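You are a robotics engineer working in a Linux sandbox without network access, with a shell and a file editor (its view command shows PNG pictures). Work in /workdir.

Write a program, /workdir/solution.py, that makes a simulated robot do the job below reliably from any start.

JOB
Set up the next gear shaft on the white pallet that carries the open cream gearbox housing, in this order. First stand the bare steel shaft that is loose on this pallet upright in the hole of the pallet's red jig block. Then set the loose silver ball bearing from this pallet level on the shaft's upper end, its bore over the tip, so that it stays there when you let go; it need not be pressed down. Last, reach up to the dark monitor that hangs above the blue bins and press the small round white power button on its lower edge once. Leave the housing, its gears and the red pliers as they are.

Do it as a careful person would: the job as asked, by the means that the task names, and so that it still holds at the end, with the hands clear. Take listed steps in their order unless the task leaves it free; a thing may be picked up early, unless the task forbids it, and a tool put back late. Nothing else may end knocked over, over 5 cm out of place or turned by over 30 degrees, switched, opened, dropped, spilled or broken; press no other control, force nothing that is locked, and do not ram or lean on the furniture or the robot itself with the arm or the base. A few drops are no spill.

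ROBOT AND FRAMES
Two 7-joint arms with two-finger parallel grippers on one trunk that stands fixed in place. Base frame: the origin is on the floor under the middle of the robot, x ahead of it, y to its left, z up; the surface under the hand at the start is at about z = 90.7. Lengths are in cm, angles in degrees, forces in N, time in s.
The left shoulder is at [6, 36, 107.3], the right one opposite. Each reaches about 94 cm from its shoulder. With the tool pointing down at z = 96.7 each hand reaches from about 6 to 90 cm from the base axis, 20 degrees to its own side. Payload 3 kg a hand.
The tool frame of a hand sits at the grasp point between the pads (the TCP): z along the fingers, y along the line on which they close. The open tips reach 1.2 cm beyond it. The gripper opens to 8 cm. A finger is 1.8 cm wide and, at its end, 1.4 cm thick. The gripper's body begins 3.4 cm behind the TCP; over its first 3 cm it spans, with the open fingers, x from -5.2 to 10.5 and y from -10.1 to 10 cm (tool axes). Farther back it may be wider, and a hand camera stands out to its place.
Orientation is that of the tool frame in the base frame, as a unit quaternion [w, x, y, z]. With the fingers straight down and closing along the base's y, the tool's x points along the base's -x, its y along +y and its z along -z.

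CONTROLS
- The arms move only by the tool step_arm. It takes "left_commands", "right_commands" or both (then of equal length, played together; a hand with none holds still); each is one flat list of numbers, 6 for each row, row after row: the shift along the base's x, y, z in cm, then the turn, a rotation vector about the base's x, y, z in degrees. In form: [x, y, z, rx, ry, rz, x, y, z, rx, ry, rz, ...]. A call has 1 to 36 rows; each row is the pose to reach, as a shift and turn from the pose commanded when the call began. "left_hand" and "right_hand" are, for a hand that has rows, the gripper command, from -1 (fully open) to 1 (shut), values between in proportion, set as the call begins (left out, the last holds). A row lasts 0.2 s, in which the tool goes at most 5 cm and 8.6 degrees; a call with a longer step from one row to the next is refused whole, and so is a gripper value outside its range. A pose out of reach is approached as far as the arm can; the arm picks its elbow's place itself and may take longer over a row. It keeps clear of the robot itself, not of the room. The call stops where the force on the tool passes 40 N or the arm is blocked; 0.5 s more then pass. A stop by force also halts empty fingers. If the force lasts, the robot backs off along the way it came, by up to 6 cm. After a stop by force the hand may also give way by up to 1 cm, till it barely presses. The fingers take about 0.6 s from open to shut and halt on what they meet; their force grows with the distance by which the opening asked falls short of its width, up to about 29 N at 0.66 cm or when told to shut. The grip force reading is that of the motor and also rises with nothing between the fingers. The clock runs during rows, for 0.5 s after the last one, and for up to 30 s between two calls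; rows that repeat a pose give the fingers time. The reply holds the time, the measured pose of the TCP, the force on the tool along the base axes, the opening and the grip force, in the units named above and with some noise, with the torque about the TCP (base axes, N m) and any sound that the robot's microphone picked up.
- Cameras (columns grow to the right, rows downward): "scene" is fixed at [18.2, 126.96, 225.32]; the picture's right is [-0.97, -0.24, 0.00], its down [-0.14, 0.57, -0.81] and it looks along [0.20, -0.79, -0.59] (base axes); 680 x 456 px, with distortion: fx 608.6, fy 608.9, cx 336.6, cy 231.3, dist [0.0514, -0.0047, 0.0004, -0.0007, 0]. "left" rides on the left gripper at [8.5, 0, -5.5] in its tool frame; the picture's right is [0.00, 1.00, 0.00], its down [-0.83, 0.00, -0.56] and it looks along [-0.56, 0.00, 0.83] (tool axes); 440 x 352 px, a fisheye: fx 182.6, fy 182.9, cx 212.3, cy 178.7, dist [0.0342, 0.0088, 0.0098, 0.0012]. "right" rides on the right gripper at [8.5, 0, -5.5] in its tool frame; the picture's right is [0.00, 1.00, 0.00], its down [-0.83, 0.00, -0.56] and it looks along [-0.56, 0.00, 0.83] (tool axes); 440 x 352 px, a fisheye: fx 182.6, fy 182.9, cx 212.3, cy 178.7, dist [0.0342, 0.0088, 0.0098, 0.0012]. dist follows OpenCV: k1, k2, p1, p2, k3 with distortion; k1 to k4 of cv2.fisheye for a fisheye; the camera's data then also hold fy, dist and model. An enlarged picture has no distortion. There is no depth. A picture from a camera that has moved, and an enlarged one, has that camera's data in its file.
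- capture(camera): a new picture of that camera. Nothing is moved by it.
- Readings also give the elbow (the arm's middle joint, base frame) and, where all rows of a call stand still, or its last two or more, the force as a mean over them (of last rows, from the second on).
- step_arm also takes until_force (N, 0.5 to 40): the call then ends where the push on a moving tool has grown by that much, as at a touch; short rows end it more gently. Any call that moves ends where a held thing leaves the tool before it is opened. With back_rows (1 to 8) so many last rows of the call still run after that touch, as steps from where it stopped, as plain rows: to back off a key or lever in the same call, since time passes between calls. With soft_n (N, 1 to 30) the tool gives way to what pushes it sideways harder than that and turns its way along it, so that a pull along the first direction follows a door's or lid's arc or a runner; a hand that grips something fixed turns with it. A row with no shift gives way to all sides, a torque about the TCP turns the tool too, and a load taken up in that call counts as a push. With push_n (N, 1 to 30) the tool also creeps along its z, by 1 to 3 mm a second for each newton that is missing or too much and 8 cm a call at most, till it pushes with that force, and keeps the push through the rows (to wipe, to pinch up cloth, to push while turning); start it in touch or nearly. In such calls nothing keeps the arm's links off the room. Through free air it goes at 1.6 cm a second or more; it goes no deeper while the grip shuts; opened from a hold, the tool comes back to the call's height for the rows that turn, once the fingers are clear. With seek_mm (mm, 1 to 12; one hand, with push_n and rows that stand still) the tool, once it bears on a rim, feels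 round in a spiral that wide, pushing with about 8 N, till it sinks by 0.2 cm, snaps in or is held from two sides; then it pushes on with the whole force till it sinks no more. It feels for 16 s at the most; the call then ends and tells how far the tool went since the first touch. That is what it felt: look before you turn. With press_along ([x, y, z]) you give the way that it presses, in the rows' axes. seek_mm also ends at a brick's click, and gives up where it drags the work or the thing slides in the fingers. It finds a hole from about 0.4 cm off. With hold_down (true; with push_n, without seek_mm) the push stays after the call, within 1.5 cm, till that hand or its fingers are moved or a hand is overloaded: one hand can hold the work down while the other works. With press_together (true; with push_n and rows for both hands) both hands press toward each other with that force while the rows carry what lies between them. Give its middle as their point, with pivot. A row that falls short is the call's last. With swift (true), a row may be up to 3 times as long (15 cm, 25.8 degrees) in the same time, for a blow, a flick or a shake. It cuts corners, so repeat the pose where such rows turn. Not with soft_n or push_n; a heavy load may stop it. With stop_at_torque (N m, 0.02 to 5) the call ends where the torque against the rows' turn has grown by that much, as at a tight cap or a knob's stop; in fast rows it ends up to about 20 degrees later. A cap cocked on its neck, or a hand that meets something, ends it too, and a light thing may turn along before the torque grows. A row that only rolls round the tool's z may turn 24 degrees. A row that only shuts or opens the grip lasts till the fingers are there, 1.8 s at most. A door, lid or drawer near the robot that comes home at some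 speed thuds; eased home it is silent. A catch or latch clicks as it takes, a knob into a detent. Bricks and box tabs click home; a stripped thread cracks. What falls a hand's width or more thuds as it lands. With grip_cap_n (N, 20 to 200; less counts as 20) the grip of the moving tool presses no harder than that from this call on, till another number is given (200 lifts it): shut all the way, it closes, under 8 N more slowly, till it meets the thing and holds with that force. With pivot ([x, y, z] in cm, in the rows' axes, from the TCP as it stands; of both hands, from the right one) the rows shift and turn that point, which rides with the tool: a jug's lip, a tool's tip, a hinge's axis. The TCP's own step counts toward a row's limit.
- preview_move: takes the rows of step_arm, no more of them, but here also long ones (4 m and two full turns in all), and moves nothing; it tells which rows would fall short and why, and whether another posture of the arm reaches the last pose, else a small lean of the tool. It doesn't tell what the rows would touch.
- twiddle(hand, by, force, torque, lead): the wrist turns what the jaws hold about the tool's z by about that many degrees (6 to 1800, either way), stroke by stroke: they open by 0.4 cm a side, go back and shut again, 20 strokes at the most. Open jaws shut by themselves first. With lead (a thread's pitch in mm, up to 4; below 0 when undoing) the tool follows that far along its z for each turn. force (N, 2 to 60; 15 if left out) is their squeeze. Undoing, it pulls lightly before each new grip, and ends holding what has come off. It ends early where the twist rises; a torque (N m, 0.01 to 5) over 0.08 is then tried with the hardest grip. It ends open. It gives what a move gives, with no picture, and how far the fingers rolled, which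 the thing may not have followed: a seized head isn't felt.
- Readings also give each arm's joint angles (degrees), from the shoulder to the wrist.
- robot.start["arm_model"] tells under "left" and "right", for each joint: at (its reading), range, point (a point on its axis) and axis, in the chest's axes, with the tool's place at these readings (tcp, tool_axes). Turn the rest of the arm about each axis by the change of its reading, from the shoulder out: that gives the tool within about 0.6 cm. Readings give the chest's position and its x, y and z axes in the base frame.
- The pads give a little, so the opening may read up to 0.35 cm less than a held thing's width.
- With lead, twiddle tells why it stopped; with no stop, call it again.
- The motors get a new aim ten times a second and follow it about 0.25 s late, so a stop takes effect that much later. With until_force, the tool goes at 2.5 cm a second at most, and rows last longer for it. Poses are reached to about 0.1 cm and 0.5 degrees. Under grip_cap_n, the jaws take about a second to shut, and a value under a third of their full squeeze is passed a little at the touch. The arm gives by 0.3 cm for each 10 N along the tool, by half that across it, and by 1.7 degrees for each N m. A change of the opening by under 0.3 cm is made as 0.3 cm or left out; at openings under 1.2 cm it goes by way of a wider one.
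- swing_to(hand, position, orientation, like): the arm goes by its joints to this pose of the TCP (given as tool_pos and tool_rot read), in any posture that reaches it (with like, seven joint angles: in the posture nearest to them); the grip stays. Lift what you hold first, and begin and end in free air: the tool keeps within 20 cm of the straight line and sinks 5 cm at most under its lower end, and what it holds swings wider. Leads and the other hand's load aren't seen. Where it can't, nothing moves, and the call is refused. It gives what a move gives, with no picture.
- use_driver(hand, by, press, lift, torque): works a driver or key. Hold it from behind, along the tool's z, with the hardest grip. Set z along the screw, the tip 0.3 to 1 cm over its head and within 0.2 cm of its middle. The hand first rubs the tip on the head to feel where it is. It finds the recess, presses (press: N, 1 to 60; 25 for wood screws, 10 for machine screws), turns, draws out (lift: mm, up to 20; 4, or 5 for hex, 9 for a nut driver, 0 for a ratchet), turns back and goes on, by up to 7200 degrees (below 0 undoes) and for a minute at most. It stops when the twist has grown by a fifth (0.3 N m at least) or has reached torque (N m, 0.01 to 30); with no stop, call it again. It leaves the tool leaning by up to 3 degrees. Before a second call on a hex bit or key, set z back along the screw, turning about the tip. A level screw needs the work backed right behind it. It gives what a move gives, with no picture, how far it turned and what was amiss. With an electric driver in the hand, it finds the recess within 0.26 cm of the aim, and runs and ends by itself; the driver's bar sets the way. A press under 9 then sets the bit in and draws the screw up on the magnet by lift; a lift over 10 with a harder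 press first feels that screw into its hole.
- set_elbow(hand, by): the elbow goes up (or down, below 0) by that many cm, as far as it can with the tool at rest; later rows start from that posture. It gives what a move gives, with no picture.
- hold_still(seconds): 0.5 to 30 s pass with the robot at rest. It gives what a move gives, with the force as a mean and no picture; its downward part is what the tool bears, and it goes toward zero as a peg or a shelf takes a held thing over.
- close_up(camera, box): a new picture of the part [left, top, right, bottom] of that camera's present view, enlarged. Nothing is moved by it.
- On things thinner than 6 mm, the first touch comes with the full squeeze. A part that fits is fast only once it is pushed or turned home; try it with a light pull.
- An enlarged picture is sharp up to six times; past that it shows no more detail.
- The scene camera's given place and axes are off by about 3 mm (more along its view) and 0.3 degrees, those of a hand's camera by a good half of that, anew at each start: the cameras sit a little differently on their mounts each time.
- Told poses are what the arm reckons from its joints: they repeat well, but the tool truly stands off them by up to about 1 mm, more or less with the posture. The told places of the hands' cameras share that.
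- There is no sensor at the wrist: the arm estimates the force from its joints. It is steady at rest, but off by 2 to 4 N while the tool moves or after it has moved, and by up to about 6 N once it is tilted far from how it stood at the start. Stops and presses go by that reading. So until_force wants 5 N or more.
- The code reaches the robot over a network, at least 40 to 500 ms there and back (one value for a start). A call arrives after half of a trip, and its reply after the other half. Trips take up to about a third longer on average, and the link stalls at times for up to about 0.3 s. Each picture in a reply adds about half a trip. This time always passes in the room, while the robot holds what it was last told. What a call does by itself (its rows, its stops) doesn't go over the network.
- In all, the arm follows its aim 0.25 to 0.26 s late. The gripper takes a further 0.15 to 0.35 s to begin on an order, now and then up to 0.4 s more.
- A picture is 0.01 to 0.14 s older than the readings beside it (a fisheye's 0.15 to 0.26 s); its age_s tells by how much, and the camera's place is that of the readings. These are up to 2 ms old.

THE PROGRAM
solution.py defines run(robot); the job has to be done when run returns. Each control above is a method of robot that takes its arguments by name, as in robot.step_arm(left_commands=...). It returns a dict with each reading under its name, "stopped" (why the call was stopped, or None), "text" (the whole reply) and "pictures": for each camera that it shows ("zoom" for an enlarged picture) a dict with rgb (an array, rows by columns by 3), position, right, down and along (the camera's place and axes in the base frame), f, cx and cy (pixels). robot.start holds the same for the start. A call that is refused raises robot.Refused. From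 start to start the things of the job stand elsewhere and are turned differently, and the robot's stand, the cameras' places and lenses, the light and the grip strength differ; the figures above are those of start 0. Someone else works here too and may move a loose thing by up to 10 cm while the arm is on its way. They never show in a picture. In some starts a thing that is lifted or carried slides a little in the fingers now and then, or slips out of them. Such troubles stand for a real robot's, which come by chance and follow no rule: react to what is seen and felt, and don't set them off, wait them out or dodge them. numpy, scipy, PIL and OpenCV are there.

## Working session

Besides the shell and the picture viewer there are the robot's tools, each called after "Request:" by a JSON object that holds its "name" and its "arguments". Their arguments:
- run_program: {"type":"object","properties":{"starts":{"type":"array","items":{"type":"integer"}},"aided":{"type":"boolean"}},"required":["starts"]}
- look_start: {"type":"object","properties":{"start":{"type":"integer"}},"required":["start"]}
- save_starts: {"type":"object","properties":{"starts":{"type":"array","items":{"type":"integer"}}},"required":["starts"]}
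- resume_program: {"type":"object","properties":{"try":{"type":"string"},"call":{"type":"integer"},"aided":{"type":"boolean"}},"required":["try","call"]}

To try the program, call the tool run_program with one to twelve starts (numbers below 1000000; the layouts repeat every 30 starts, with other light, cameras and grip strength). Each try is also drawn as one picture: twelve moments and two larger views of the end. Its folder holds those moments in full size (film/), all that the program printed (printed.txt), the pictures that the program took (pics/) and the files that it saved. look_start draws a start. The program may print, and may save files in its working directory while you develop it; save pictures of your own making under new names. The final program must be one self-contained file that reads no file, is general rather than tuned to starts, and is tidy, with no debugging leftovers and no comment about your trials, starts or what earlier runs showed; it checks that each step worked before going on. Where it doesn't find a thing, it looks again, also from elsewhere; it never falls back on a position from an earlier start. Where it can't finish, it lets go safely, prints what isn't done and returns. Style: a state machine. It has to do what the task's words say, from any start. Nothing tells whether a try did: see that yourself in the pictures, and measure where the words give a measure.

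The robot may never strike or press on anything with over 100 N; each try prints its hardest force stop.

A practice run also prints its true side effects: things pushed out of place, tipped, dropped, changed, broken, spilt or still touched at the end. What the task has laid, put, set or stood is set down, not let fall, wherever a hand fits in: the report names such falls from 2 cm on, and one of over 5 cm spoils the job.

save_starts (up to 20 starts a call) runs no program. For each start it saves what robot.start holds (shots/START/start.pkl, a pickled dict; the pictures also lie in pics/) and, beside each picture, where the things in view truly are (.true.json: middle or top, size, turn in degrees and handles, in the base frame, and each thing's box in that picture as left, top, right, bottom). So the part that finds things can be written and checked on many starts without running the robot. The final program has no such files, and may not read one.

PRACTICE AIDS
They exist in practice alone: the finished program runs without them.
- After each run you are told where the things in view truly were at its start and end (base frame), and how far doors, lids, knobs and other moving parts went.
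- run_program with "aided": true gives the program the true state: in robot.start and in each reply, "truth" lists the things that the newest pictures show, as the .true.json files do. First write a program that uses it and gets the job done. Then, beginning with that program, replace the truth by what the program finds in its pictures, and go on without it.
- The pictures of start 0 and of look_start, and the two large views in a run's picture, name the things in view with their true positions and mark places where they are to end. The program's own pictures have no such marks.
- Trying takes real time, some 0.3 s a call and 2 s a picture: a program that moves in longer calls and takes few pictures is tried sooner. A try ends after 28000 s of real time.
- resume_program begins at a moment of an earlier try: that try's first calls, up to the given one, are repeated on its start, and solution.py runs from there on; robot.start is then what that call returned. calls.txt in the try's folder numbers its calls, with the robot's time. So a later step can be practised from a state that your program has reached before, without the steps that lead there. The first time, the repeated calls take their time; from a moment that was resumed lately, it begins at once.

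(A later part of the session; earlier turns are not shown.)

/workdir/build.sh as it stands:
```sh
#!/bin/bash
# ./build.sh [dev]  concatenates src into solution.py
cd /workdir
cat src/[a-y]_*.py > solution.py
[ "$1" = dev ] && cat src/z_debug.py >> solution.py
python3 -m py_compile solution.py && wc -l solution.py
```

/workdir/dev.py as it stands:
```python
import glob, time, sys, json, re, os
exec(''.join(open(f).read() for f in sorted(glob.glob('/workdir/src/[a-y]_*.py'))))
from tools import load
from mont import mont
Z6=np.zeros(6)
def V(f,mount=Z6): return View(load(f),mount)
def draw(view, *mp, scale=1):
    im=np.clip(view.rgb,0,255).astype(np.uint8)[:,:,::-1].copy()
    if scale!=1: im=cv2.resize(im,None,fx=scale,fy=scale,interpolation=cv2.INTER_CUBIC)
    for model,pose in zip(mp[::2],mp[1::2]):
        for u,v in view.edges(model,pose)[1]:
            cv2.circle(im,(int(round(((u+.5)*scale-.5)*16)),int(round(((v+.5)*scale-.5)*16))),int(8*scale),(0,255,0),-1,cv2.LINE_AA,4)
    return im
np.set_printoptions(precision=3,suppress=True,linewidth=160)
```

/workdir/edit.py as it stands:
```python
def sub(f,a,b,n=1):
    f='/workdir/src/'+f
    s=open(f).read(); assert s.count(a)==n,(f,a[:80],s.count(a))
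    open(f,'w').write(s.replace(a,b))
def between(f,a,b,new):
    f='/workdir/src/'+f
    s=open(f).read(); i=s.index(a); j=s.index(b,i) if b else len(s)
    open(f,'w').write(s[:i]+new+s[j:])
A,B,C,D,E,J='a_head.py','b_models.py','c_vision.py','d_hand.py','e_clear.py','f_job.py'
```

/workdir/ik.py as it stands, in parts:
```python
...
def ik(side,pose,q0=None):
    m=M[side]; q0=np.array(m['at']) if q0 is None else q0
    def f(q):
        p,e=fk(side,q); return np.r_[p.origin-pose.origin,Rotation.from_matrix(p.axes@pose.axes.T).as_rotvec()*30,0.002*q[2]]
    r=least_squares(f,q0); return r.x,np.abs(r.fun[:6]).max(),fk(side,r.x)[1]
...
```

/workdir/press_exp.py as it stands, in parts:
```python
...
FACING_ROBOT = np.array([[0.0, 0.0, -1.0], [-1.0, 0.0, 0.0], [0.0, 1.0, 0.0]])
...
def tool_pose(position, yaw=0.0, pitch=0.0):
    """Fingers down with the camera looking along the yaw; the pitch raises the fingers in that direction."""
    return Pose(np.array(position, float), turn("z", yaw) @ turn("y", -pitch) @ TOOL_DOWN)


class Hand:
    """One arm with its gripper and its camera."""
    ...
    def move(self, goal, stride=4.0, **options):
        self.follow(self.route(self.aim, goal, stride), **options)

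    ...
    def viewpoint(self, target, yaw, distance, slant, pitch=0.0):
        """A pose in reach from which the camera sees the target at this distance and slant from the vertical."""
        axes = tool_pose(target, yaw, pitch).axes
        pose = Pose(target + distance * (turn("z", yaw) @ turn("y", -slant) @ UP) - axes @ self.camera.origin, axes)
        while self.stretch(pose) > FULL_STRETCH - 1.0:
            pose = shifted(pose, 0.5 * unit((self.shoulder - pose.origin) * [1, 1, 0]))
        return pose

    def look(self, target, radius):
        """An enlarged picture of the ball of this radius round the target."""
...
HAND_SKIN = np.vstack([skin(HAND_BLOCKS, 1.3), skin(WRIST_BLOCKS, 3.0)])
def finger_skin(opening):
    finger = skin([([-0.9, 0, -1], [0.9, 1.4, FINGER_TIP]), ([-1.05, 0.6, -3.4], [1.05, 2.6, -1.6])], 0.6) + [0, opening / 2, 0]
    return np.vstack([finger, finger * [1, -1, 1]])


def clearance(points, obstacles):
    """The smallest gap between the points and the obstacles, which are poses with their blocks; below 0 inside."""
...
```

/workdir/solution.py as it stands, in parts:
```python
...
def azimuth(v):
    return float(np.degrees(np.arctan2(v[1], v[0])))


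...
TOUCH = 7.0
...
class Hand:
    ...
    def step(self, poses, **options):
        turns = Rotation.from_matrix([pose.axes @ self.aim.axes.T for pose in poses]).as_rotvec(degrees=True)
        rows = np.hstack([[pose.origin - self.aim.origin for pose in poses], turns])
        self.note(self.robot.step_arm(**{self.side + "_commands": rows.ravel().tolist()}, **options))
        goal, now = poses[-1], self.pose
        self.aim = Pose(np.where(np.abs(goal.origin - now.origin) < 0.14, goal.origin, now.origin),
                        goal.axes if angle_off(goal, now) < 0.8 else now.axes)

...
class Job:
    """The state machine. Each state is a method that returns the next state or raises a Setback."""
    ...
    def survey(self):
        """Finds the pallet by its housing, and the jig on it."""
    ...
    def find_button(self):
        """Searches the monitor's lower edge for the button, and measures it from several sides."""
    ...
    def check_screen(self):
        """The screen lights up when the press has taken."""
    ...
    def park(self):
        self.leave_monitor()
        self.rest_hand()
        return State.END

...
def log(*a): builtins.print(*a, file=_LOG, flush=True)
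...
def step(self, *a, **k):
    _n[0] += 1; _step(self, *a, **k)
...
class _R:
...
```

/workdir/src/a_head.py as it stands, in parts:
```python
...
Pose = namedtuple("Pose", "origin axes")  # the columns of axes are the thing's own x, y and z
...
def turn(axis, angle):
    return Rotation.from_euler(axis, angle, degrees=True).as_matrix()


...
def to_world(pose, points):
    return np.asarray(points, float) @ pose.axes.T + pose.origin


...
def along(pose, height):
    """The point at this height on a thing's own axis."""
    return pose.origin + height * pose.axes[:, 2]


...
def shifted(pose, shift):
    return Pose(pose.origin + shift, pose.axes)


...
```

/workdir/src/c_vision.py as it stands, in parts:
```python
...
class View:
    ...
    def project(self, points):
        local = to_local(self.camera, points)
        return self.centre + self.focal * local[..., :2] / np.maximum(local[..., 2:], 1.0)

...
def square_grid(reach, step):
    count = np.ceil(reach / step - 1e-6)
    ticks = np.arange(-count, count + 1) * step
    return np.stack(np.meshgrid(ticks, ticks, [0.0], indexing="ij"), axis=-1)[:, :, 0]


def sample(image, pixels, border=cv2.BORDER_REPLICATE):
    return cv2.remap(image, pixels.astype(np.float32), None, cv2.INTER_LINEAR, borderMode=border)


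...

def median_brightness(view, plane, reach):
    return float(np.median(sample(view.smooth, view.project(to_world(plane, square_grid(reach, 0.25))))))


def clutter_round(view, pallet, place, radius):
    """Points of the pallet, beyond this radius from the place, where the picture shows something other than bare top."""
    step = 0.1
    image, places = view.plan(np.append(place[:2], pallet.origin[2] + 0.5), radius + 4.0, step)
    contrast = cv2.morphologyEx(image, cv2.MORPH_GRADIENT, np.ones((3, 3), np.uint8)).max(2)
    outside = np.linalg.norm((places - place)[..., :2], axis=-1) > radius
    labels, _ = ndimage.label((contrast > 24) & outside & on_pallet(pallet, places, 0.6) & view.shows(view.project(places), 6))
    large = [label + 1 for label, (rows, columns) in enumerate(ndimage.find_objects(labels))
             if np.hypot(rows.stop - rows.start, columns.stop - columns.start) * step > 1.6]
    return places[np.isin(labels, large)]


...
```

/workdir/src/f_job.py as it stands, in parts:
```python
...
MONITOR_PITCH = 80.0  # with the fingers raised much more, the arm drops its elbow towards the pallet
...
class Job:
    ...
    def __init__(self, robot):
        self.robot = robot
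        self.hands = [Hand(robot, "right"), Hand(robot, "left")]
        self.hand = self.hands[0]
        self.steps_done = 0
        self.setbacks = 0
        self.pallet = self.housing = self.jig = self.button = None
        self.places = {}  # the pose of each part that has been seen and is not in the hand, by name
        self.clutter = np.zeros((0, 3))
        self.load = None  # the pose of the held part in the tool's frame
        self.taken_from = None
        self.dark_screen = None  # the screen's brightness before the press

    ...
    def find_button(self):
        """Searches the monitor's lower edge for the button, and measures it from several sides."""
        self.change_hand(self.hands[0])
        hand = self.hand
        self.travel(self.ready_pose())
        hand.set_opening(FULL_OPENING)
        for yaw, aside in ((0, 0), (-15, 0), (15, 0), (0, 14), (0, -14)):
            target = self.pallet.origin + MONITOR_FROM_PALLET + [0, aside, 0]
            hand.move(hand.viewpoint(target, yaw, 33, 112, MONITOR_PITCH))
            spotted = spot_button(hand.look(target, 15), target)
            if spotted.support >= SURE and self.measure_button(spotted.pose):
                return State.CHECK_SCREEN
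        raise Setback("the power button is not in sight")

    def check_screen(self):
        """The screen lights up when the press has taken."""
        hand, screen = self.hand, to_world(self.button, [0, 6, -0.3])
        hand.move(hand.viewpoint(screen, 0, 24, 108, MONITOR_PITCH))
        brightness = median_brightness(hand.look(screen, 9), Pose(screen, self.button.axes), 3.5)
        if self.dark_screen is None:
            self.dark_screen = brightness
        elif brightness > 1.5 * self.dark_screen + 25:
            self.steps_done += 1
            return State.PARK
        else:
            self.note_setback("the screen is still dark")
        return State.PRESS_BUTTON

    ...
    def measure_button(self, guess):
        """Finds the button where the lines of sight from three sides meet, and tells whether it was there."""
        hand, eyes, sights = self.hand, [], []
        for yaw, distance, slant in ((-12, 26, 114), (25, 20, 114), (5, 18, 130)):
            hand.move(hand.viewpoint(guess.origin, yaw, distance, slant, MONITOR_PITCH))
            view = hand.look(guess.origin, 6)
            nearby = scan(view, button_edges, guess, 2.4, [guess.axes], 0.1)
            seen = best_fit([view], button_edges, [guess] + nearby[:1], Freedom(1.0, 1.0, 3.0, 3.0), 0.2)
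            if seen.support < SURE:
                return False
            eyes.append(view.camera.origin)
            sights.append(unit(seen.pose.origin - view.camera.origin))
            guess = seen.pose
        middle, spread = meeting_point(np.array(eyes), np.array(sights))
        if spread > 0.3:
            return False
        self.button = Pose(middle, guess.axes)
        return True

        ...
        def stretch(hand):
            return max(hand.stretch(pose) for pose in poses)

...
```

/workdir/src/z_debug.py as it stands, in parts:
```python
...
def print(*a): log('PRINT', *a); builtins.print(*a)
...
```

View /workdir/view/a.png

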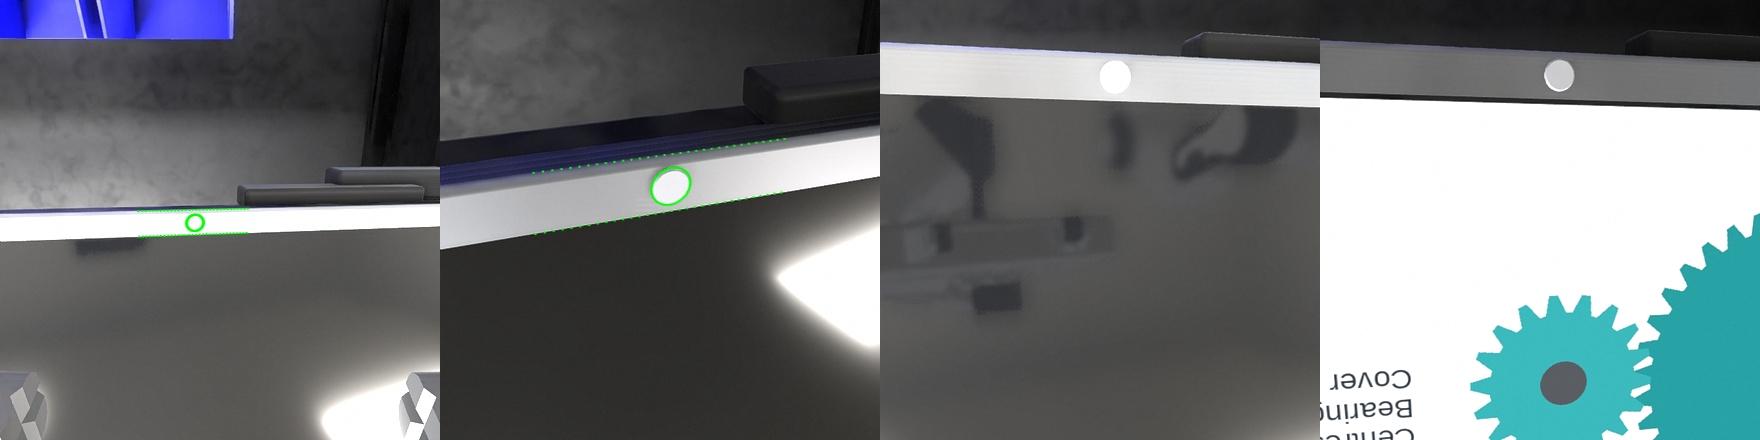

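```bash
cd /workdir && cat > /tmp/e.py <<'EOF'
exec(open('/workdir/edit.py').read())
sub(J,"yaw, 33, 112, MONITOR_PITCH","yaw, 33, 120, MONITOR_PITCH")
sub(J,"((-12, 26, 114), (25, 20, 114), (5, 18, 130))","((-12, 26, 120), (25, 20, 120), (5, 18, 132))")
between(C,"def median_brightness(","def clutter_round(",'''def screen_glow(view, button):
    """How bright the screen above the button is, measured against the bezel beside it."""
    screen = square_grid(3.5, 0.25) + [0, 6, -0.3]
    bezel = square_grid(3.5, 0.25) * [1, 0.12, 0] + [0, 0, -0.2]
    screen, bezel = (np.median(sample(view.smooth, view.project(to_world(button, patch)))) for patch in (screen, bezel))
    return float((screen + 10) / (bezel + 10))


''')
between(J,"        hand, screen = self.hand, to_world(self.button, [0, 6, -0.3])","            self.steps_done += 1",'''        hand, screen = self.hand, to_world(self.button, [0, 5, 0])
        hand.move(hand.viewpoint(screen, 0, 24, 116, MONITOR_PITCH))
        glow = screen_glow(hand.look(screen, 9), self.button)
        if self.dark_glow is None:
            self.dark_glow = glow
        elif glow > 2 * self.dark_glow:
''')
sub(J,"self.dark_screen = None  # the screen's brightness before the press","self.dark_glow = None  # the screen's glow before the press")
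EOF
python3 /tmp/e.py && cat > t6.py <<'EOF'
exec(open('/workdir/ik.py').read().split("if __name__")[0])
h=Hand.__new__(Hand); h.outward=-1; h.shoulder=np.array([6,-36,107.3])
bax=turn('z',-12)@turn('y',-9)@FACING_ROBOT
for yaw,pitch,roll,op,cy in ((4,66,50,8,5.35),(18,81,30,8,-5.35),(22,84,25,8,-5.35),(26,84,30,8,-5.35),(22,84,25,4,-3.35),(18,81,30,8,4),(22,84,35,8,4),(20,78,35,8,4),(18,81,30,0,-1.35),(20,88,45,8,-5.35),(20,88,45,0,-1.35),(24,88,45,3,-2.85)):
      axes=tool_pose([0,0,0],yaw,pitch).axes@turn('z',roll); n=axes.T@-bax[:,2]; qs=[]
      for b in ((71.8,-7.7),(81.8,2.3)):
        B=Pose(np.array([*b,146.57]),bax); p=Pose(along(B,-0.15)-axes@np.array([-0.85,cy,1.2]),axes)
        q,err,e=ik('right',p); q2,_,e2=ik('right',shifted(p,8*bax[:,2]),q); qs+= [q[4:].round(),q2[4:].round()]
      mon=[(B,[([-30,-1.3,-5],[30,30,0])])]
      other=finger_skin(op); other=other[other[:,1]*cy<0]
      print(yaw,pitch,roll,op,cy,n.round(2),'s %.1f c %.1f other %.1f'%(h.stretch(p),clearance(to_world(p,HAND_SKIN),mon),clearance(to_world(p,other),mon)),*qs)
EOF
python3 t6.py
```

```text
4 66 50 8 5.35 [-0.55  0.23  0.8 ] s 69.7 c 1.8 other 5.2 [-39.  28.  94.] [-47.  30. 103.] [-36.  40.  89.] [-46.  37. 102.]
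18 81 30 8 -5.35 [-0.5  -0.28  0.82] s 72.8 c 1.7 other 2.5 [-41.  10.  71.] [-58.  12.  89.] [-1. 28. 49.] [-25.  50.  50.]
22 84 25 8 -5.35 [-0.45 -0.4   0.8 ] s 71.7 c 1.1 other 3.6 [-39.   2.  64.] [-64.   5.  89.] [-21.  25.  45.] [-20.  46.  41.]
26 84 30 8 -5.35 [-0.51 -0.41  0.76] s 71.5 c 0.8 other 3.6 [-11.  -1.  41.] [-48.  -0.  78.] [-12.  20.  42.] [-40.   8.  70.]
22 84 25 4 -3.35 [-0.45 -0.4   0.8 ] s 70.9 c 0.3 other 2.0 [-35.  -0.  60.] [-64.   2.  89.] [-23.  17.  48.] [-52.  10.  77.]
18 81 30 8 4 [-0.5  -0.28  0.82] s 68.6 c 0.5 other 2.2 [-29.  -2.  59.] [-61.  -0.  91.] [-28.  11.  58.] [-55.   8.  86.]
22 84 35 8 4 [-0.51 -0.31  0.8 ] s 68.4 c 0.1 other 3.0 [32. -7.  3.] [-12. -12.  51.] [-18.   5.  53.] [-58.   1.  94.]
20 78 35 8 4 [-0.57 -0.24  0.79] s 68.7 c 0.3 other 2.6 [-7.  1. 42.] [-37.   0.  72.] [-17.  14.  53.] [-41.   9.  77.]
18 81 30 0 -1.35 [-0.5  -0.28  0.82] s 70.9 c 1.1 other 0.3 [-38.   5.  69.] [-59.   7.  90.] [-27.  21.  57.] [-51.  15.  82.]
20 88 45 8 -5.35 [-0.5  -0.24  0.83] s 72.2 c 2.1 other 2.1 [-55.   2. 100.] [-77.   5. 122.] [-1. 20. 63.] [-24.  42.  64.]
20 88 45 0 -1.35 [-0.5  -0.24  0.83] s 70.3 c 2.1 other 0.3 [35. -8. 20.] [ 96. -23. -50.] [-34.  11.  79.] [-69.   8. 115.]
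24 88 45 3 -2.85 [-0.54 -0.28  0.79] s 70.8 c 1.8 other 1.0 [-32.  -7.  77.] [-81.  -3. 126.] [-19.  10.  64.] [-58.   5. 103.]
```

```bash
cd /workdir && ./build.sh dev && cat > press_tail.py <<'EOF'

def run(robot):
    global DRAW
    DRAW=False
    job=Job(_R(robot)); job.survey(); job.steps_done=2; job.find_button(); hand=job.hand
    log('BUTTON',job.button.origin,job.button.axes[:,2],hand.side)
    job.check_screen(); log('DARK',job.dark_glow); state=False; b0=job.button; rng=np.random.default_rng(int(job.dark_glow*10000))
    O=dict(A=(16,66,50,1),B=(16,66,62,1),C=(22,60,55,1),D=(16,66,27,1),E=(30,81,30,-1))
    for name,(yaw,pitch,roll,side) in O.items():
        axes=tool_pose(b0.origin,azimuth(-b0.axes[:,2])+yaw,pitch).axes@turn('z',roll)
        def P(gap,off=(0,0,0)): return Pose(to_world(b0,np.add(off,[0,0,gap]))-axes@[-0.85,5.35*side,1.2],axes)
        hand.move(P(8)); hand.move(P(2.5),1.5)
        for rep in range(6):
            for m in ('uf15','uf06','fix30'):
                clicks=[]
                for k in range(4):
                    off=rng.normal(0,0.07,3)*[1,1,0.5]
                    hand.step([P(0.5,off)]*3)
                    if m=='fix30': hand.step([P(g,off) for g in (0.5,0.2,-0.1,-0.4,-0.4,1.1,2.5,2.5)])
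                    else: hand.step([P(g,off) for g in [*np.arange(0.5,-0.9,-int(m[2:])/100),0.6,2.1]],until_force=TOUCH,back_rows=2)
                    clicks.append(hand.said.count('click'))
                hand.step([P(5)]*3)
                g=screen_glow(hand.look(to_world(b0,[0,5,0]),9),b0); new=g>1.0
                log('PRESS',name,m,''.join(map(str,clicks)),int(new!=state),'%.2f'%g); state=new
                hand.step([P(1.5)]*2)
        hand.move(P(8))
    job.park()
EOF
cat press_tail.py >> solution.py
```

```text
1187 solution.py
```

Request:
{"name": "run_program", "arguments": {"starts": [0,10,19,2,11], "aided": true}}

```text
start 0: the program ran to its end; ended at 2001 s after 1035 calls; force stops 0; side effects: none; picture: runs/020_start0/film.png
truly, at the start (base frame, cm): steel shaft middle [52.9, -10.8, 97.4], turned -112.0 degrees; near jig's hole top [49.5, -0.2, 92.8], turned 89.0 degrees; ball bearing middle [52.5, 12.6, 92.7], turned -175.0 degrees; mouth of the shaft's upper journal top [52.9, -10.8, 101.9], turned -112.0 degrees; oil bottle cap middle [78.2, -22.2, 130.2], turned -180.0 degrees; oil bottle middle [78.2, -22.2, 126.3], turned -180.0 degrees; green acknowledge button middle [83.4, 31.4, 111.1], slid to -0.0 (shut 0.0, open 0.3); parts bin middle [89.4, -36.0, 129.4], turned -180.0 degrees; parts bin middle [86.9, -11.5, 129.4], turned 180.0 degrees; parts bin middle [89.4, -39.0, 108.9], turned -180.0 degrees; thumb screw middle [56.5, 64.3, 100.8], turned 180.0 degrees; cross screwdriver middle [67.0, 48.0, 93.5], turned -172.0 degrees; press ram middle [92.5, 56.5, 121.4], slid to -0.0 (shut 0.0, open 6.1); track roller middle [58.6, -34.2, 88.0], turned to 0.0 degrees (shut 0.0, open 360.0); track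 roller middle [58.6, -38.7, 88.0], turned to 0.0 degrees (shut 0.0, open 360.0); track roller middle [58.6, -29.6, 88.0], turned to 0.0 degrees (shut 0.0, open 360.0)
truly, at the end (base frame, cm): steel shaft middle [52.9, -10.8, 97.4], turned -112.0 degrees; near jig's hole top [49.5, -0.2, 92.8], turned 89.0 degrees; ball bearing middle [52.5, 12.6, 92.7], turned -175.0 degrees; mouth of the shaft's upper journal top [52.9, -10.8, 101.9], turned -112.0 degrees; monitor power button middle [72.0, 2.3, 146.6], slid to -0.0 (shut 0.0, open 0.2); gearbox cover middle [36.4, -66.8, 102.9], turned -180.0 degrees; thumb screw middle [56.5, 64.3, 100.8], turned 180.0 degrees; pliers handle middle [41.9, 17.0, 92.6], turned to 30.0 degrees (shut 0.0, open 38.0); track roller middle [58.6, -38.7, 88.0], turned to 0.0 degrees (shut 0.0, open 360.0); track roller middle [58.6, -34.2, 88.0], turned to 0.0 degrees (shut 0.0, open 360.0); track roller middle [58.6, -43.3, 88.0], turned to 0.0 degrees (shut 0.0, open 360.0); track roller middle [58.6, -29.6, 88.0], turned to 0.0 degrees (shut 0.0, open 360.0); track roller middle [58.6, 29.5, 88.0], turned to 0.0 degrees (shut 0.0, open 360.0); track roller middle [58.6, -47.8, 88.0], turned to 0.0 degrees (shut 0.0, open 360.0); track roller middle [26.0, -38.7, 88.0], turned to 0.0 degrees (shut 0.0, open 360.0); circlip pliers middle [40.7, 12.8, 92.6], turned -34.0 degrees
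truly, parts that move: green acknowledge button slides from 0 (shut) to 3 (open) mm: -0 at the start, -0 to -0 on the way, -0 at the end; press ram slides from 0 (shut) to 61 (open) mm: -0 at the start, -0 to -0 on the way, -0 at the end; track roller turns from 0 (shut) to 360 (open) degrees: 0 at the start, 0 to 0 on the way, 0 at the end; track roller turns from 0 (shut) to 360 (open) degrees: 0 at the start, 0 to 0 on the way, 0 at the end; track roller turns from 0 (shut) to 360 (open) degrees: 0 at the start, 0 to 0 on the way, 0 at the end; track roller turns from 0 (shut) to 360 (open) degrees: 0 at the start, 0 to 0 on the way, 0 at the end; track roller turns from 0 (shut) to 360 (open) degrees: 0 at the start, 0 to 0 on the way, 0 at the end; track roller turns from 0 (shut) to 360 (open) degrees: 0 at the start, 0 to 0 on the way, 0 at the end

start 10: the program ran to its end; ended at 2094 s after 1035 calls; force stops 0; side effects: none; picture: runs/020_start10/film.png
truly, at the start (base frame, cm): steel shaft middle [45.1, -15.4, 97.4], turned 119.0 degrees; near jig's hole top [56.7, -16.4, 92.8], turned -2.0 degrees; ball bearing middle [56.1, 4.6, 92.7], turned 121.0 degrees; mouth of the shaft's upper journal top [45.1, -15.4, 101.9], turned 119.0 degrees; monitor power button middle [72.0, -7.7, 146.6], slid to -0.0 (shut 0.0, open 0.2); oil bottle middle [78.2, -32.2, 126.3], turned -180.0 degrees; nut middle [84.7, -25.0, 124.7], turned 165.0 degrees; nut middle [84.8, -22.5, 124.7], turned 142.0 degrees; nut middle [84.8, -20.3, 124.7], turned 119.0 degrees; circlip middle [87.9, -44.2, 124.4], turned 170.0 degrees; nut middle [87.2, -25.1, 124.7], turned 73.0 degrees; nut middle [84.5, -18.2, 124.7], turned 96.0 degrees; nut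 middle [87.0, -22.7, 124.7], turned 50.0 degrees; circlip middle [87.8, -48.2, 124.4], turned 100.0 degrees; parts bin middle [86.9, -21.5, 129.4], turned 180.0 degrees; nut middle [87.1, -20.3, 124.7], turned 27.0 degrees
truly, at the end (base frame, cm): steel shaft middle [45.1, -15.4, 97.4], turned 119.0 degrees; near jig's hole top [56.7, -16.4, 92.8], turned -2.0 degrees; ball bearing middle [56.1, 4.6, 92.7], turned 121.0 degrees; mouth of the shaft's upper journal top [45.1, -15.4, 101.9], turned 119.0 degrees; monitor power button middle [72.0, -7.7, 146.6], slid to -0.0 (shut 0.0, open 0.2); thumb screw middle [56.5, 54.3, 100.8], turned 180.0 degrees; input shaft middle [34.9, -14.3, 99.8], turned to -0.0 degrees (shut 0.0, open 360.0); small gear assembly middle [34.5, -14.3, 99.8], turned -180.0 degrees; gearbox cover middle [56.5, 64.1, 102.9], turned 180.0 degrees; oil bottle middle [78.2, -32.2, 126.3], turned -180.0 degrees; oil bottle cap middle [78.2, -32.2, 130.2], turned -180.0 degrees; track roller middle [58.6, -39.6, 88.0], turned to 0.0 degrees (shut 0.0, open 360.0); track roller middle [58.6, -35.1, 88.0], turned to 0.0 degrees (shut 0.0, open 360.0); track roller middle [58.6, -44.2, 88.0], turned to 0.0 degrees (shut 0.0, open 360.0); cross screwdriver middle [67.0, 38.0, 93.5], turned -172.0 degrees; finished output shaft middle [56.4, 65.5, 99.8], turned to 0.0 degrees (shut 0.0, open 360.0)
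truly, parts that move: monitor power button slides from 0 (shut) to 2 (open) mm: -0 at the start, -0 to -0 on the way, -0 at the end; input shaft turns from 0 (shut) to 360 (open) degrees: -0 at the start, -0 to -0 on the way, -0 at the end; track roller turns from 0 (shut) to 360 (open) degrees: 0 at the start, 0 to 0 on the way, 0 at the end; track roller turns from 0 (shut) to 360 (open) degrees: 0 at the start, 0 to 0 on the way, 0 at the end; track roller turns from 0 (shut) to 360 (open) degrees: 0 at the start, 0 to 0 on the way, 0 at the end; track roller turns from 0 (shut) to 360 (open) degrees: 0 at the start, 0 to 0 on the way, 0 at the end; press ram slides from 0 (shut) to 61 (open) mm: -0 at the start, -0 to -0 on the way, -0 at the end; track roller turns from 0 (shut) to 360 (open) degrees: 0 at the start, 0 to 0 on the way, 0 at the end

start 19: the program ran to its end; ended at 1783 s after 1035 calls; force stops 0; side effects: none; picture: runs/020_start19/film.png
truly, at the start (base frame, cm): steel shaft middle [51.2, -20.9, 97.4], turned -14.0 degrees; near jig's hole top [60.4, -11.6, 92.8], turned -2.0 degrees; ball bearing middle [57.6, -0.6, 92.7], turned -130.0 degrees; mouth of the shaft's upper journal top [51.2, -20.9, 101.9], turned -14.0 degrees; thumb screw middle [61.5, 54.3, 100.8], turned 180.0 degrees; parts bin middle [91.9, -21.5, 129.4], turned 180.0 degrees; parts bin middle [94.4, -46.0, 129.4], turned -180.0 degrees; green acknowledge button middle [88.5, 21.4, 111.1], slid to -0.0 (shut 0.0, open 0.3); gearbox cover middle [61.5, 64.1, 102.9], turned 180.0 degrees; cross screwdriver middle [72.0, 38.0, 93.5], turned -172.0 degrees; input shaft middle [39.9, -14.3, 99.8], turned to -0.0 degrees (shut 0.0, open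 360.0); small gear assembly middle [39.5, -14.3, 99.8], turned -180.0 degrees; 5 mm hex driver bit middle [84.4, 13.1, 108.2], turned -180.0 degrees; press ram middle [97.5, 46.5, 121.4], slid to -0.0 (shut 0.0, open 6.1); finished output shaft middle [61.4, 65.5, 99.8], turned to 0.0 degrees (shut 0.0, open 360.0); track roller middle [63.6, -35.1, 88.0], turned to 0.0 degrees (shut 0.0, open 360.0)
truly, at the end (base frame, cm): steel shaft middle [51.2, -20.9, 97.4], turned -14.0 degrees; near jig's hole top [60.4, -11.6, 92.8], turned -2.0 degrees; ball bearing middle [57.6, -0.6, 92.7], turned -130.0 degrees; mouth of the shaft's upper journal top [51.2, -20.9, 101.9], turned -14.0 degrees; monitor power button middle [77.0, -7.7, 146.6], slid to -0.0 (shut 0.0, open 0.2); thumb screw middle [61.5, 54.3, 100.8], turned 180.0 degrees; input shaft middle [39.9, -14.3, 99.8], turned to -0.0 degrees (shut 0.0, open 360.0); small gear assembly middle [39.5, -14.3, 99.8], turned -180.0 degrees; track roller middle [31.0, -39.6, 88.0], turned to 0.0 degrees (shut 0.0, open 360.0); track roller middle [31.0, -35.1, 88.0], turned to 0.0 degrees (shut 0.0, open 360.0); track roller middle [31.0, -44.2, 88.0], turned to 0.0 degrees (shut 0.0, open 360.0); track roller middle [31.0, -30.5, 88.0], turned to 0.0 degrees (shut 0.0, open 360.0); gearbox cover middle [61.5, 64.1, 102.9], turned 180.0 degrees; track roller middle [31.0, -48.7, 88.0], turned to 0.0 degrees (shut 0.0, open 360.0); large gear assembly middle [39.5, -7.7, 99.8], turned -180.0 degrees; output shaft middle [39.4, -7.7, 99.8], turned to 0.0 degrees (shut 0.0, open 360.0)
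truly, parts that move: green acknowledge button slides from 0 (shut) to 3 (open) mm: -0 at the start, -0 to -0 on the way, -0 at the end; input shaft turns from 0 (shut) to 360 (open) degrees: -0 at the start, -0 to -0 on the way, -0 at the end; press ram slides from 0 (shut) to 61 (open) mm: -0 at the start, -0 to -0 on the way, -0 at the end; finished output shaft turns from 0 (shut) to 360 (open) degrees: 0 at the start, 0 to 0 on the way, 0 at the end; track roller turns from 0 (shut) to 360 (open) degrees: 0 at the start, 0 to 0 on the way, 0 at the end; track roller turns from 0 (shut) to 360 (open) degrees: 0 at the start, 0 to 0 on the way, 0 at the end; track roller turns from 0 (shut) to 360 (open) degrees: 0 at the start, 0 to 0 on the way, 0 at the end; track roller turns from 0 (shut) to 360 (open) degrees: 0 at the start, 0 to 0 on the way, 0 at the end

start 2: the program ran to its end; ended at 1999 s after 1035 calls; force stops 0; side effects: none; picture: runs/020_start2/film.png
truly, at the start (base frame, cm): steel shaft middle [49.6, -9.2, 97.4], turned 145.0 degrees; near jig's hole top [57.8, -3.8, 92.8], turned 179.0 degrees; ball bearing middle [58.9, 7.5, 92.7], turned -28.0 degrees; mouth of the shaft's upper journal top [49.7, -9.2, 101.9], turned 145.0 degrees; circlip middle [92.9, -39.2, 124.4], turned 170.0 degrees; circlip middle [92.8, -43.2, 124.4], turned 100.0 degrees; thumb screw middle [61.5, 59.3, 100.8], turned 180.0 degrees; nut middle [89.8, -17.5, 124.7], turned 142.0 degrees; parts bin middle [94.4, -41.0, 129.4], turned -180.0 degrees; nut middle [89.8, -15.3, 124.7], turned 119.0 degrees; circlip middle [96.3, -39.2, 124.4], turned 30.0 degrees; nut middle [92.0, -17.7, 124.7], turned 50.0 degrees; nut middle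 [89.5, -13.2, 124.7], turned 96.0 degrees; circlip middle [96.4, -43.1, 124.4], turned -40.0 degrees; parts bin middle [91.9, -16.5, 129.4], turned 180.0 degrees; nut middle [92.1, -15.3, 124.7], turned 27.0 degrees
truly, at the end (base frame, cm): steel shaft middle [49.6, -9.2, 97.4], turned 145.0 degrees; near jig's hole top [57.8, -3.8, 92.8], turned 179.0 degrees; ball bearing middle [58.9, 7.5, 92.7], turned -28.0 degrees; mouth of the shaft's upper journal top [49.7, -9.2, 101.9], turned 145.0 degrees; monitor power button middle [77.0, -2.7, 146.6], slid to -0.0 (shut 0.0, open 0.2); thumb screw middle [61.5, 59.3, 100.8], turned 180.0 degrees; track roller middle [31.0, -39.2, 88.0], turned to 0.0 degrees (shut 0.0, open 360.0); track roller middle [31.0, -34.6, 88.0], turned to 0.0 degrees (shut 0.0, open 360.0); input shaft middle [39.8, -9.3, 99.8], turned to 0.1 degrees (shut 0.0, open 360.0); small gear assembly middle [39.4, -9.3, 99.8], turned -180.0 degrees; track roller middle [31.0, -43.7, 88.0], turned to 0.0 degrees (shut 0.0, open 360.0); track roller middle [31.0, -30.1, 88.0], turned to 0.0 degrees (shut 0.0, open 360.0); track roller middle [31.0, -48.3, 88.0], turned to 0.0 degrees (shut 0.0, open 360.0); track roller middle [31.0, -25.5, 88.0], turned to 0.0 degrees (shut 0.0, open 360.0); track roller middle [31.0, 24.5, 88.0], turned to 0.0 degrees (shut 0.0, open 360.0); gearbox cover middle [41.4, -71.8, 102.9], turned -180.0 degrees
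truly, parts that move: track roller turns from 0 (shut) to 360 (open) degrees: 0 at the start, 0 to 0 on the way, 0 at the end; track roller turns from 0 (shut) to 360 (open) degrees: 0 at the start, 0 to 0 on the way, 0 at the end; input shaft turns from 0 (shut) to 360 (open) degrees: 0.1 at the start, 0.1 to 0.1 on the way, 0.1 at the end; track roller turns from 0 (shut) to 360 (open) degrees: 0 at the start, 0 to 0 on the way, 0 at the end; track roller turns from 0 (shut) to 360 (open) degrees: 0 at the start, 0 to 0 on the way, 0 at the end; track roller turns from 0 (shut) to 360 (open) degrees: 0 at the start, 0 to 0 on the way, 0 at the end; track roller turns from 0 (shut) to 360 (open) degrees: 0 at the start, 0 to 0 on the way, 0 at the end; track roller turns from 0 (shut) to 360 (open) degrees: 0 at the start, 0 to 0 on the way, 0 at the end

start 11: the program ran to its end; ended at 2152 s after 1035 calls; force stops 0; side effects: none; picture: runs/020_start11/film.png
truly, at the start (base frame, cm): steel shaft middle [55.7, -15.8, 97.4], turned 21.0 degrees; near jig's hole top [57.2, -1.1, 92.8], turned 180.0 degrees; ball bearing middle [61.5, 10.5, 92.7], turned -18.0 degrees; mouth of the shaft's upper journal top [55.7, -15.8, 101.9], turned 21.0 degrees; thumb screw middle [61.5, 59.3, 100.8], turned 180.0 degrees; parts bin middle [94.4, -41.0, 129.4], turned -180.0 degrees; 4 mm hex driver bit middle [84.4, 19.7, 108.2], turned -180.0 degrees; 5 mm hex driver bit middle [84.4, 18.1, 108.2], turned -180.0 degrees; parts bin middle [91.9, -16.5, 129.4], turned 180.0 degrees; cross screwdriver middle [72.0, 43.0, 93.5], turned -172.0 degrees; track roller middle [63.6, -34.6, 88.0], turned to 0.0 degrees (shut 0.0, open 360.0); track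 roller middle [63.6, -39.2, 88.0], turned to 0.0 degrees (shut 0.0, open 360.0); track roller middle [63.6, -30.1, 88.0], turned to 0.0 degrees (shut 0.0, open 360.0); gearbox cover middle [61.5, 69.1, 102.9], turned 180.0 degrees; track roller middle [63.6, -43.7, 88.0], turned to 0.0 degrees (shut 0.0, open 360.0); press ram middle [97.5, 51.5, 121.4], slid to -0.0 (shut 0.0, open 6.1)
truly, at the end (base frame, cm): steel shaft middle [55.7, -15.8, 97.4], turned 21.0 degrees; near jig's hole top [57.2, -1.1, 92.8], turned 180.0 degrees; ball bearing middle [61.5, 10.5, 92.7], turned -18.0 degrees; mouth of the shaft's upper journal top [55.7, -15.8, 101.9], turned 21.0 degrees; monitor power button middle [77.0, -2.7, 146.6], slid to -0.0 (shut 0.0, open 0.2); thumb screw middle [61.5, 59.3, 100.8], turned 180.0 degrees; track roller middle [31.0, -39.2, 88.0], turned to 0.0 degrees (shut 0.0, open 360.0); track roller middle [31.0, -34.6, 88.0], turned to 0.0 degrees (shut 0.0, open 360.0); input shaft middle [39.9, -9.3, 99.8], turned to -0.0 degrees (shut 0.0, open 360.0); small gear assembly middle [39.5, -9.3, 99.8], turned -180.0 degrees; track roller middle [31.0, -43.7, 88.0], turned to 0.0 degrees (shut 0.0, open 360.0); track roller middle [31.0, -30.1, 88.0], turned to 0.0 degrees (shut 0.0, open 360.0); track roller middle [31.0, -48.3, 88.0], turned to 0.0 degrees (shut 0.0, open 360.0); track roller middle [31.0, -25.5, 88.0], turned to 0.0 degrees (shut 0.0, open 360.0); track roller middle [31.0, 24.5, 88.0], turned to 0.0 degrees (shut 0.0, open 360.0); gearbox cover middle [41.4, -71.8, 102.9], turned -180.0 degrees
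truly, parts that move: track roller turns from 0 (shut) to 360 (open) degrees: 0 at the start, 0 to 0 on the way, 0 at the end; track roller turns from 0 (shut) to 360 (open) degrees: 0 at the start, 0 to 0 on the way, 0 at the end; track roller turns from 0 (shut) to 360 (open) degrees: 0 at the start, 0 to 0 on the way, 0 at the end; track roller turns from 0 (shut) to 360 (open) degrees: 0 at the start, 0 to 0 on the way, 0 at the end; press ram slides from 0 (shut) to 61 (open) mm: -0 at the start, -0 to -0 on the way, -0 at the end; track roller turns from 0 (shut) to 360 (open) degrees: 0 at the start, 0 to 0 on the way, 0 at the end; track roller turns from 0 (shut) to 360 (open) degrees: 0 at the start, 0 to 0 on the way, 0 at the end; input shaft turns from 0 (shut) to 360 (open) degrees: -0 at the start, -0 to -0 on the way, -0 at the end
```

```bash
cd /workdir && cat > pstat.py <<'EOF'
import sys,glob,collections,numpy as np
D=collections.defaultdict(list); G=[]
for f in sorted(glob.glob('runs/%s_start*/log.txt'%sys.argv[1])):
    for l in open(f):
        if l.startswith(('DARK','BUTTON')): print(l.strip(),end=' | ')
        if l.startswith('PRESS'):
            _,o,m,c,flip,g=l.split(); D[o,m].append((c,int(flip))); G.append(float(g))
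    print()
G=np.array(G); print('glow dark',G[G<1].min(),G[G<1].max(),'lit',G[G>1].min(),G[G>1].max())
for k,v in D.items():
    c=''.join(c for c,_ in v); n=len(v[0][0])
    print(k,'presses',len(c),'clicks!=1:',dict(collections.Counter(x for x in c if x!='1')),'bad groups',sum(f!=n%2 for _,f in v),'/',len(v),'silent bad',sum(f!=n%2 and set(c)=={'1'} for c,f in v))
EOF
python3 pstat.py 020
```

```text
BUTTON [ 71.8    2.45 146.71] [-0.96  0.25 -0.15] right | DARK 0.3409273326396942 | 
BUTTON [ 71.81  -7.75 146.67] [-0.96  0.25 -0.14] right | DARK 0.34057891368865967 | 
BUTTON [ 76.85  -2.35 146.68] [-0.96  0.25 -0.15] right | DARK 0.34110185503959656 | 
BUTTON [ 77.    -7.67 146.76] [-0.96  0.25 -0.14] right | DARK 0.34628546237945557 | 
BUTTON [ 76.91  -2.74 146.71] [-0.96  0.23 -0.12] right | DARK 0.343650758266449 | 
glow dark 0.3 0.98 lit 1.38 1.98
('A', 'uf15') presses 120 clicks!=1: {'2': 7} bad groups 7 / 30 silent bad 2
('A', 'uf06') presses 120 clicks!=1: {'2': 2} bad groups 9 / 30 silent bad 8
('A', 'fix30') presses 120 clicks!=1: {'2': 15, '3': 1} bad groups 11 / 30 silent bad 3
('B', 'uf15') presses 120 clicks!=1: {'2': 7, '3': 1} bad groups 9 / 30 silent bad 4
('B', 'uf06') presses 120 clicks!=1: {'2': 3} bad groups 5 / 30 silent bad 3
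('B', 'fix30') presses 120 clicks!=1: {'2': 13} bad groups 12 / 30 silent bad 6
('C', 'uf15') presses 120 clicks!=1: {'2': 3} bad groups 4 / 30 silent bad 1
('C', 'uf06') presses 120 clicks!=1: {'2': 2} bad groups 7 / 30 silent bad 6
('C', 'fix30') presses 120 clicks!=1: {'2': 5} bad groups 6 / 30 silent bad 3
('D', 'uf15') presses 120 clicks!=1: {'2': 11, '3': 2, '4': 1} bad groups 11 / 30 silent bad 4
('D', 'uf06') presses 120 clicks!=1: {'2': 4} bad groups 12 / 30 silent bad 10
('D', 'fix30') presses 120 clicks!=1: {'3': 2, '2': 18, '4': 1} bad groups 8 / 30 silent bad 2
('E', 'uf15') presses 120 clicks!=1: {'2': 2} bad groups 6 / 30 silent bad 4
('E', 'uf06') presses 120 clicks!=1: {'2': 1} bad groups 5 / 30 silent bad 5
('E', 'fix30') presses 120 clicks!=1: {'2': 8, '3': 1} bad groups 6 / 30 silent bad 4
```

```bash
cd /workdir && cat > t6.py <<'EOF'
exec(open('/workdir/ik.py').read().split("if __name__")[0])
h=Hand.__new__(Hand); h.outward=-1; h.shoulder=np.array([6,-36,107.3])
bax=turn('z',-12)@turn('y',-9)@FACING_ROBOT
out=[]
for yaw in range(2,50,4):
  for pitch in range(52,92,4):
    for roll in range(20,101,5):
      axes=tool_pose([0,0,0],yaw,pitch).axes@turn('z',roll); n=axes.T@-bax[:,2]
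      if n[2]>0.74 or n[2]<0.55 or min(abs(n[0]),abs(n[1]))<0.2: continue
      B=Pose(np.array([81.8,2.3,146.57]),bax); p=Pose(along(B,-0.15)-axes@(np.array([0.85,5.35,1.2])*np.sign(n)),axes)
      s=h.stretch(p); c=clearance(to_world(p,HAND_SKIN),[(B,[([-30,-1.3,-5],[30,30,0])])])
      if s<70.4 and c>1.1: out.append((yaw,pitch,roll,n,s,c,axes))
for yaw,pitch,roll,n,s,c,axes in out:
    qs=[]
    for b in ((81.8,2.3),(71.8,-7.7)):
        B=Pose(np.array([*b,146.57]),bax); p=Pose(along(B,-0.15)-axes@(np.array([0.85,5.35,1.2])*np.sign(n)),axes)
        q,err,e=ik('right',p); q2,_,e2=ik('right',shifted(p,8*bax[:,2]),q); qs+= [q[4:].round(),q2[4:].round()]
    if min(q[1] for q in qs)>0: print(yaw+12,pitch,roll,n.round(2),'s %.1f c %.1f'%(s,c),*qs)
EOF
python3 t6.py
```

```text
26 64 60 [-0.64  0.24  0.73] s 69.4 c 1.3 [-21.  35.  83.] [-32.  29.  96.] [-19.  23.  81.] [-29.  23.  93.]
30 68 65 [-0.64  0.21  0.73] s 68.6 c 1.5 [-18.  26.  84.] [-31.  21.  99.] [-13.  14.  79.] [-27.  14.  94.]
30 68 70 [-0.62  0.27  0.73] s 68.5 c 1.2 [-18.  26.  90.] [-32.  21. 105.] [-15.  14.  86.] [-28.  14. 100.]
34 68 70 [-0.67  0.24  0.7 ] s 68.5 c 1.2 [-10.  25.  80.] [-23.  18.  94.] [-1. 14. 71.] [-16.  12.  87.]
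34 72 75 [-0.64  0.25  0.73] s 67.9 c 1.3 [-13.  18.  89.] [-30.  13. 107.] [-4.  7. 79.] [-24.   6. 100.]
38 72 75 [-0.69  0.22  0.69] s 67.9 c 1.2 [-1. 17. 76.] [-17.  10.  92.] [15.  8. 59.] [-4.  4. 79.]
```

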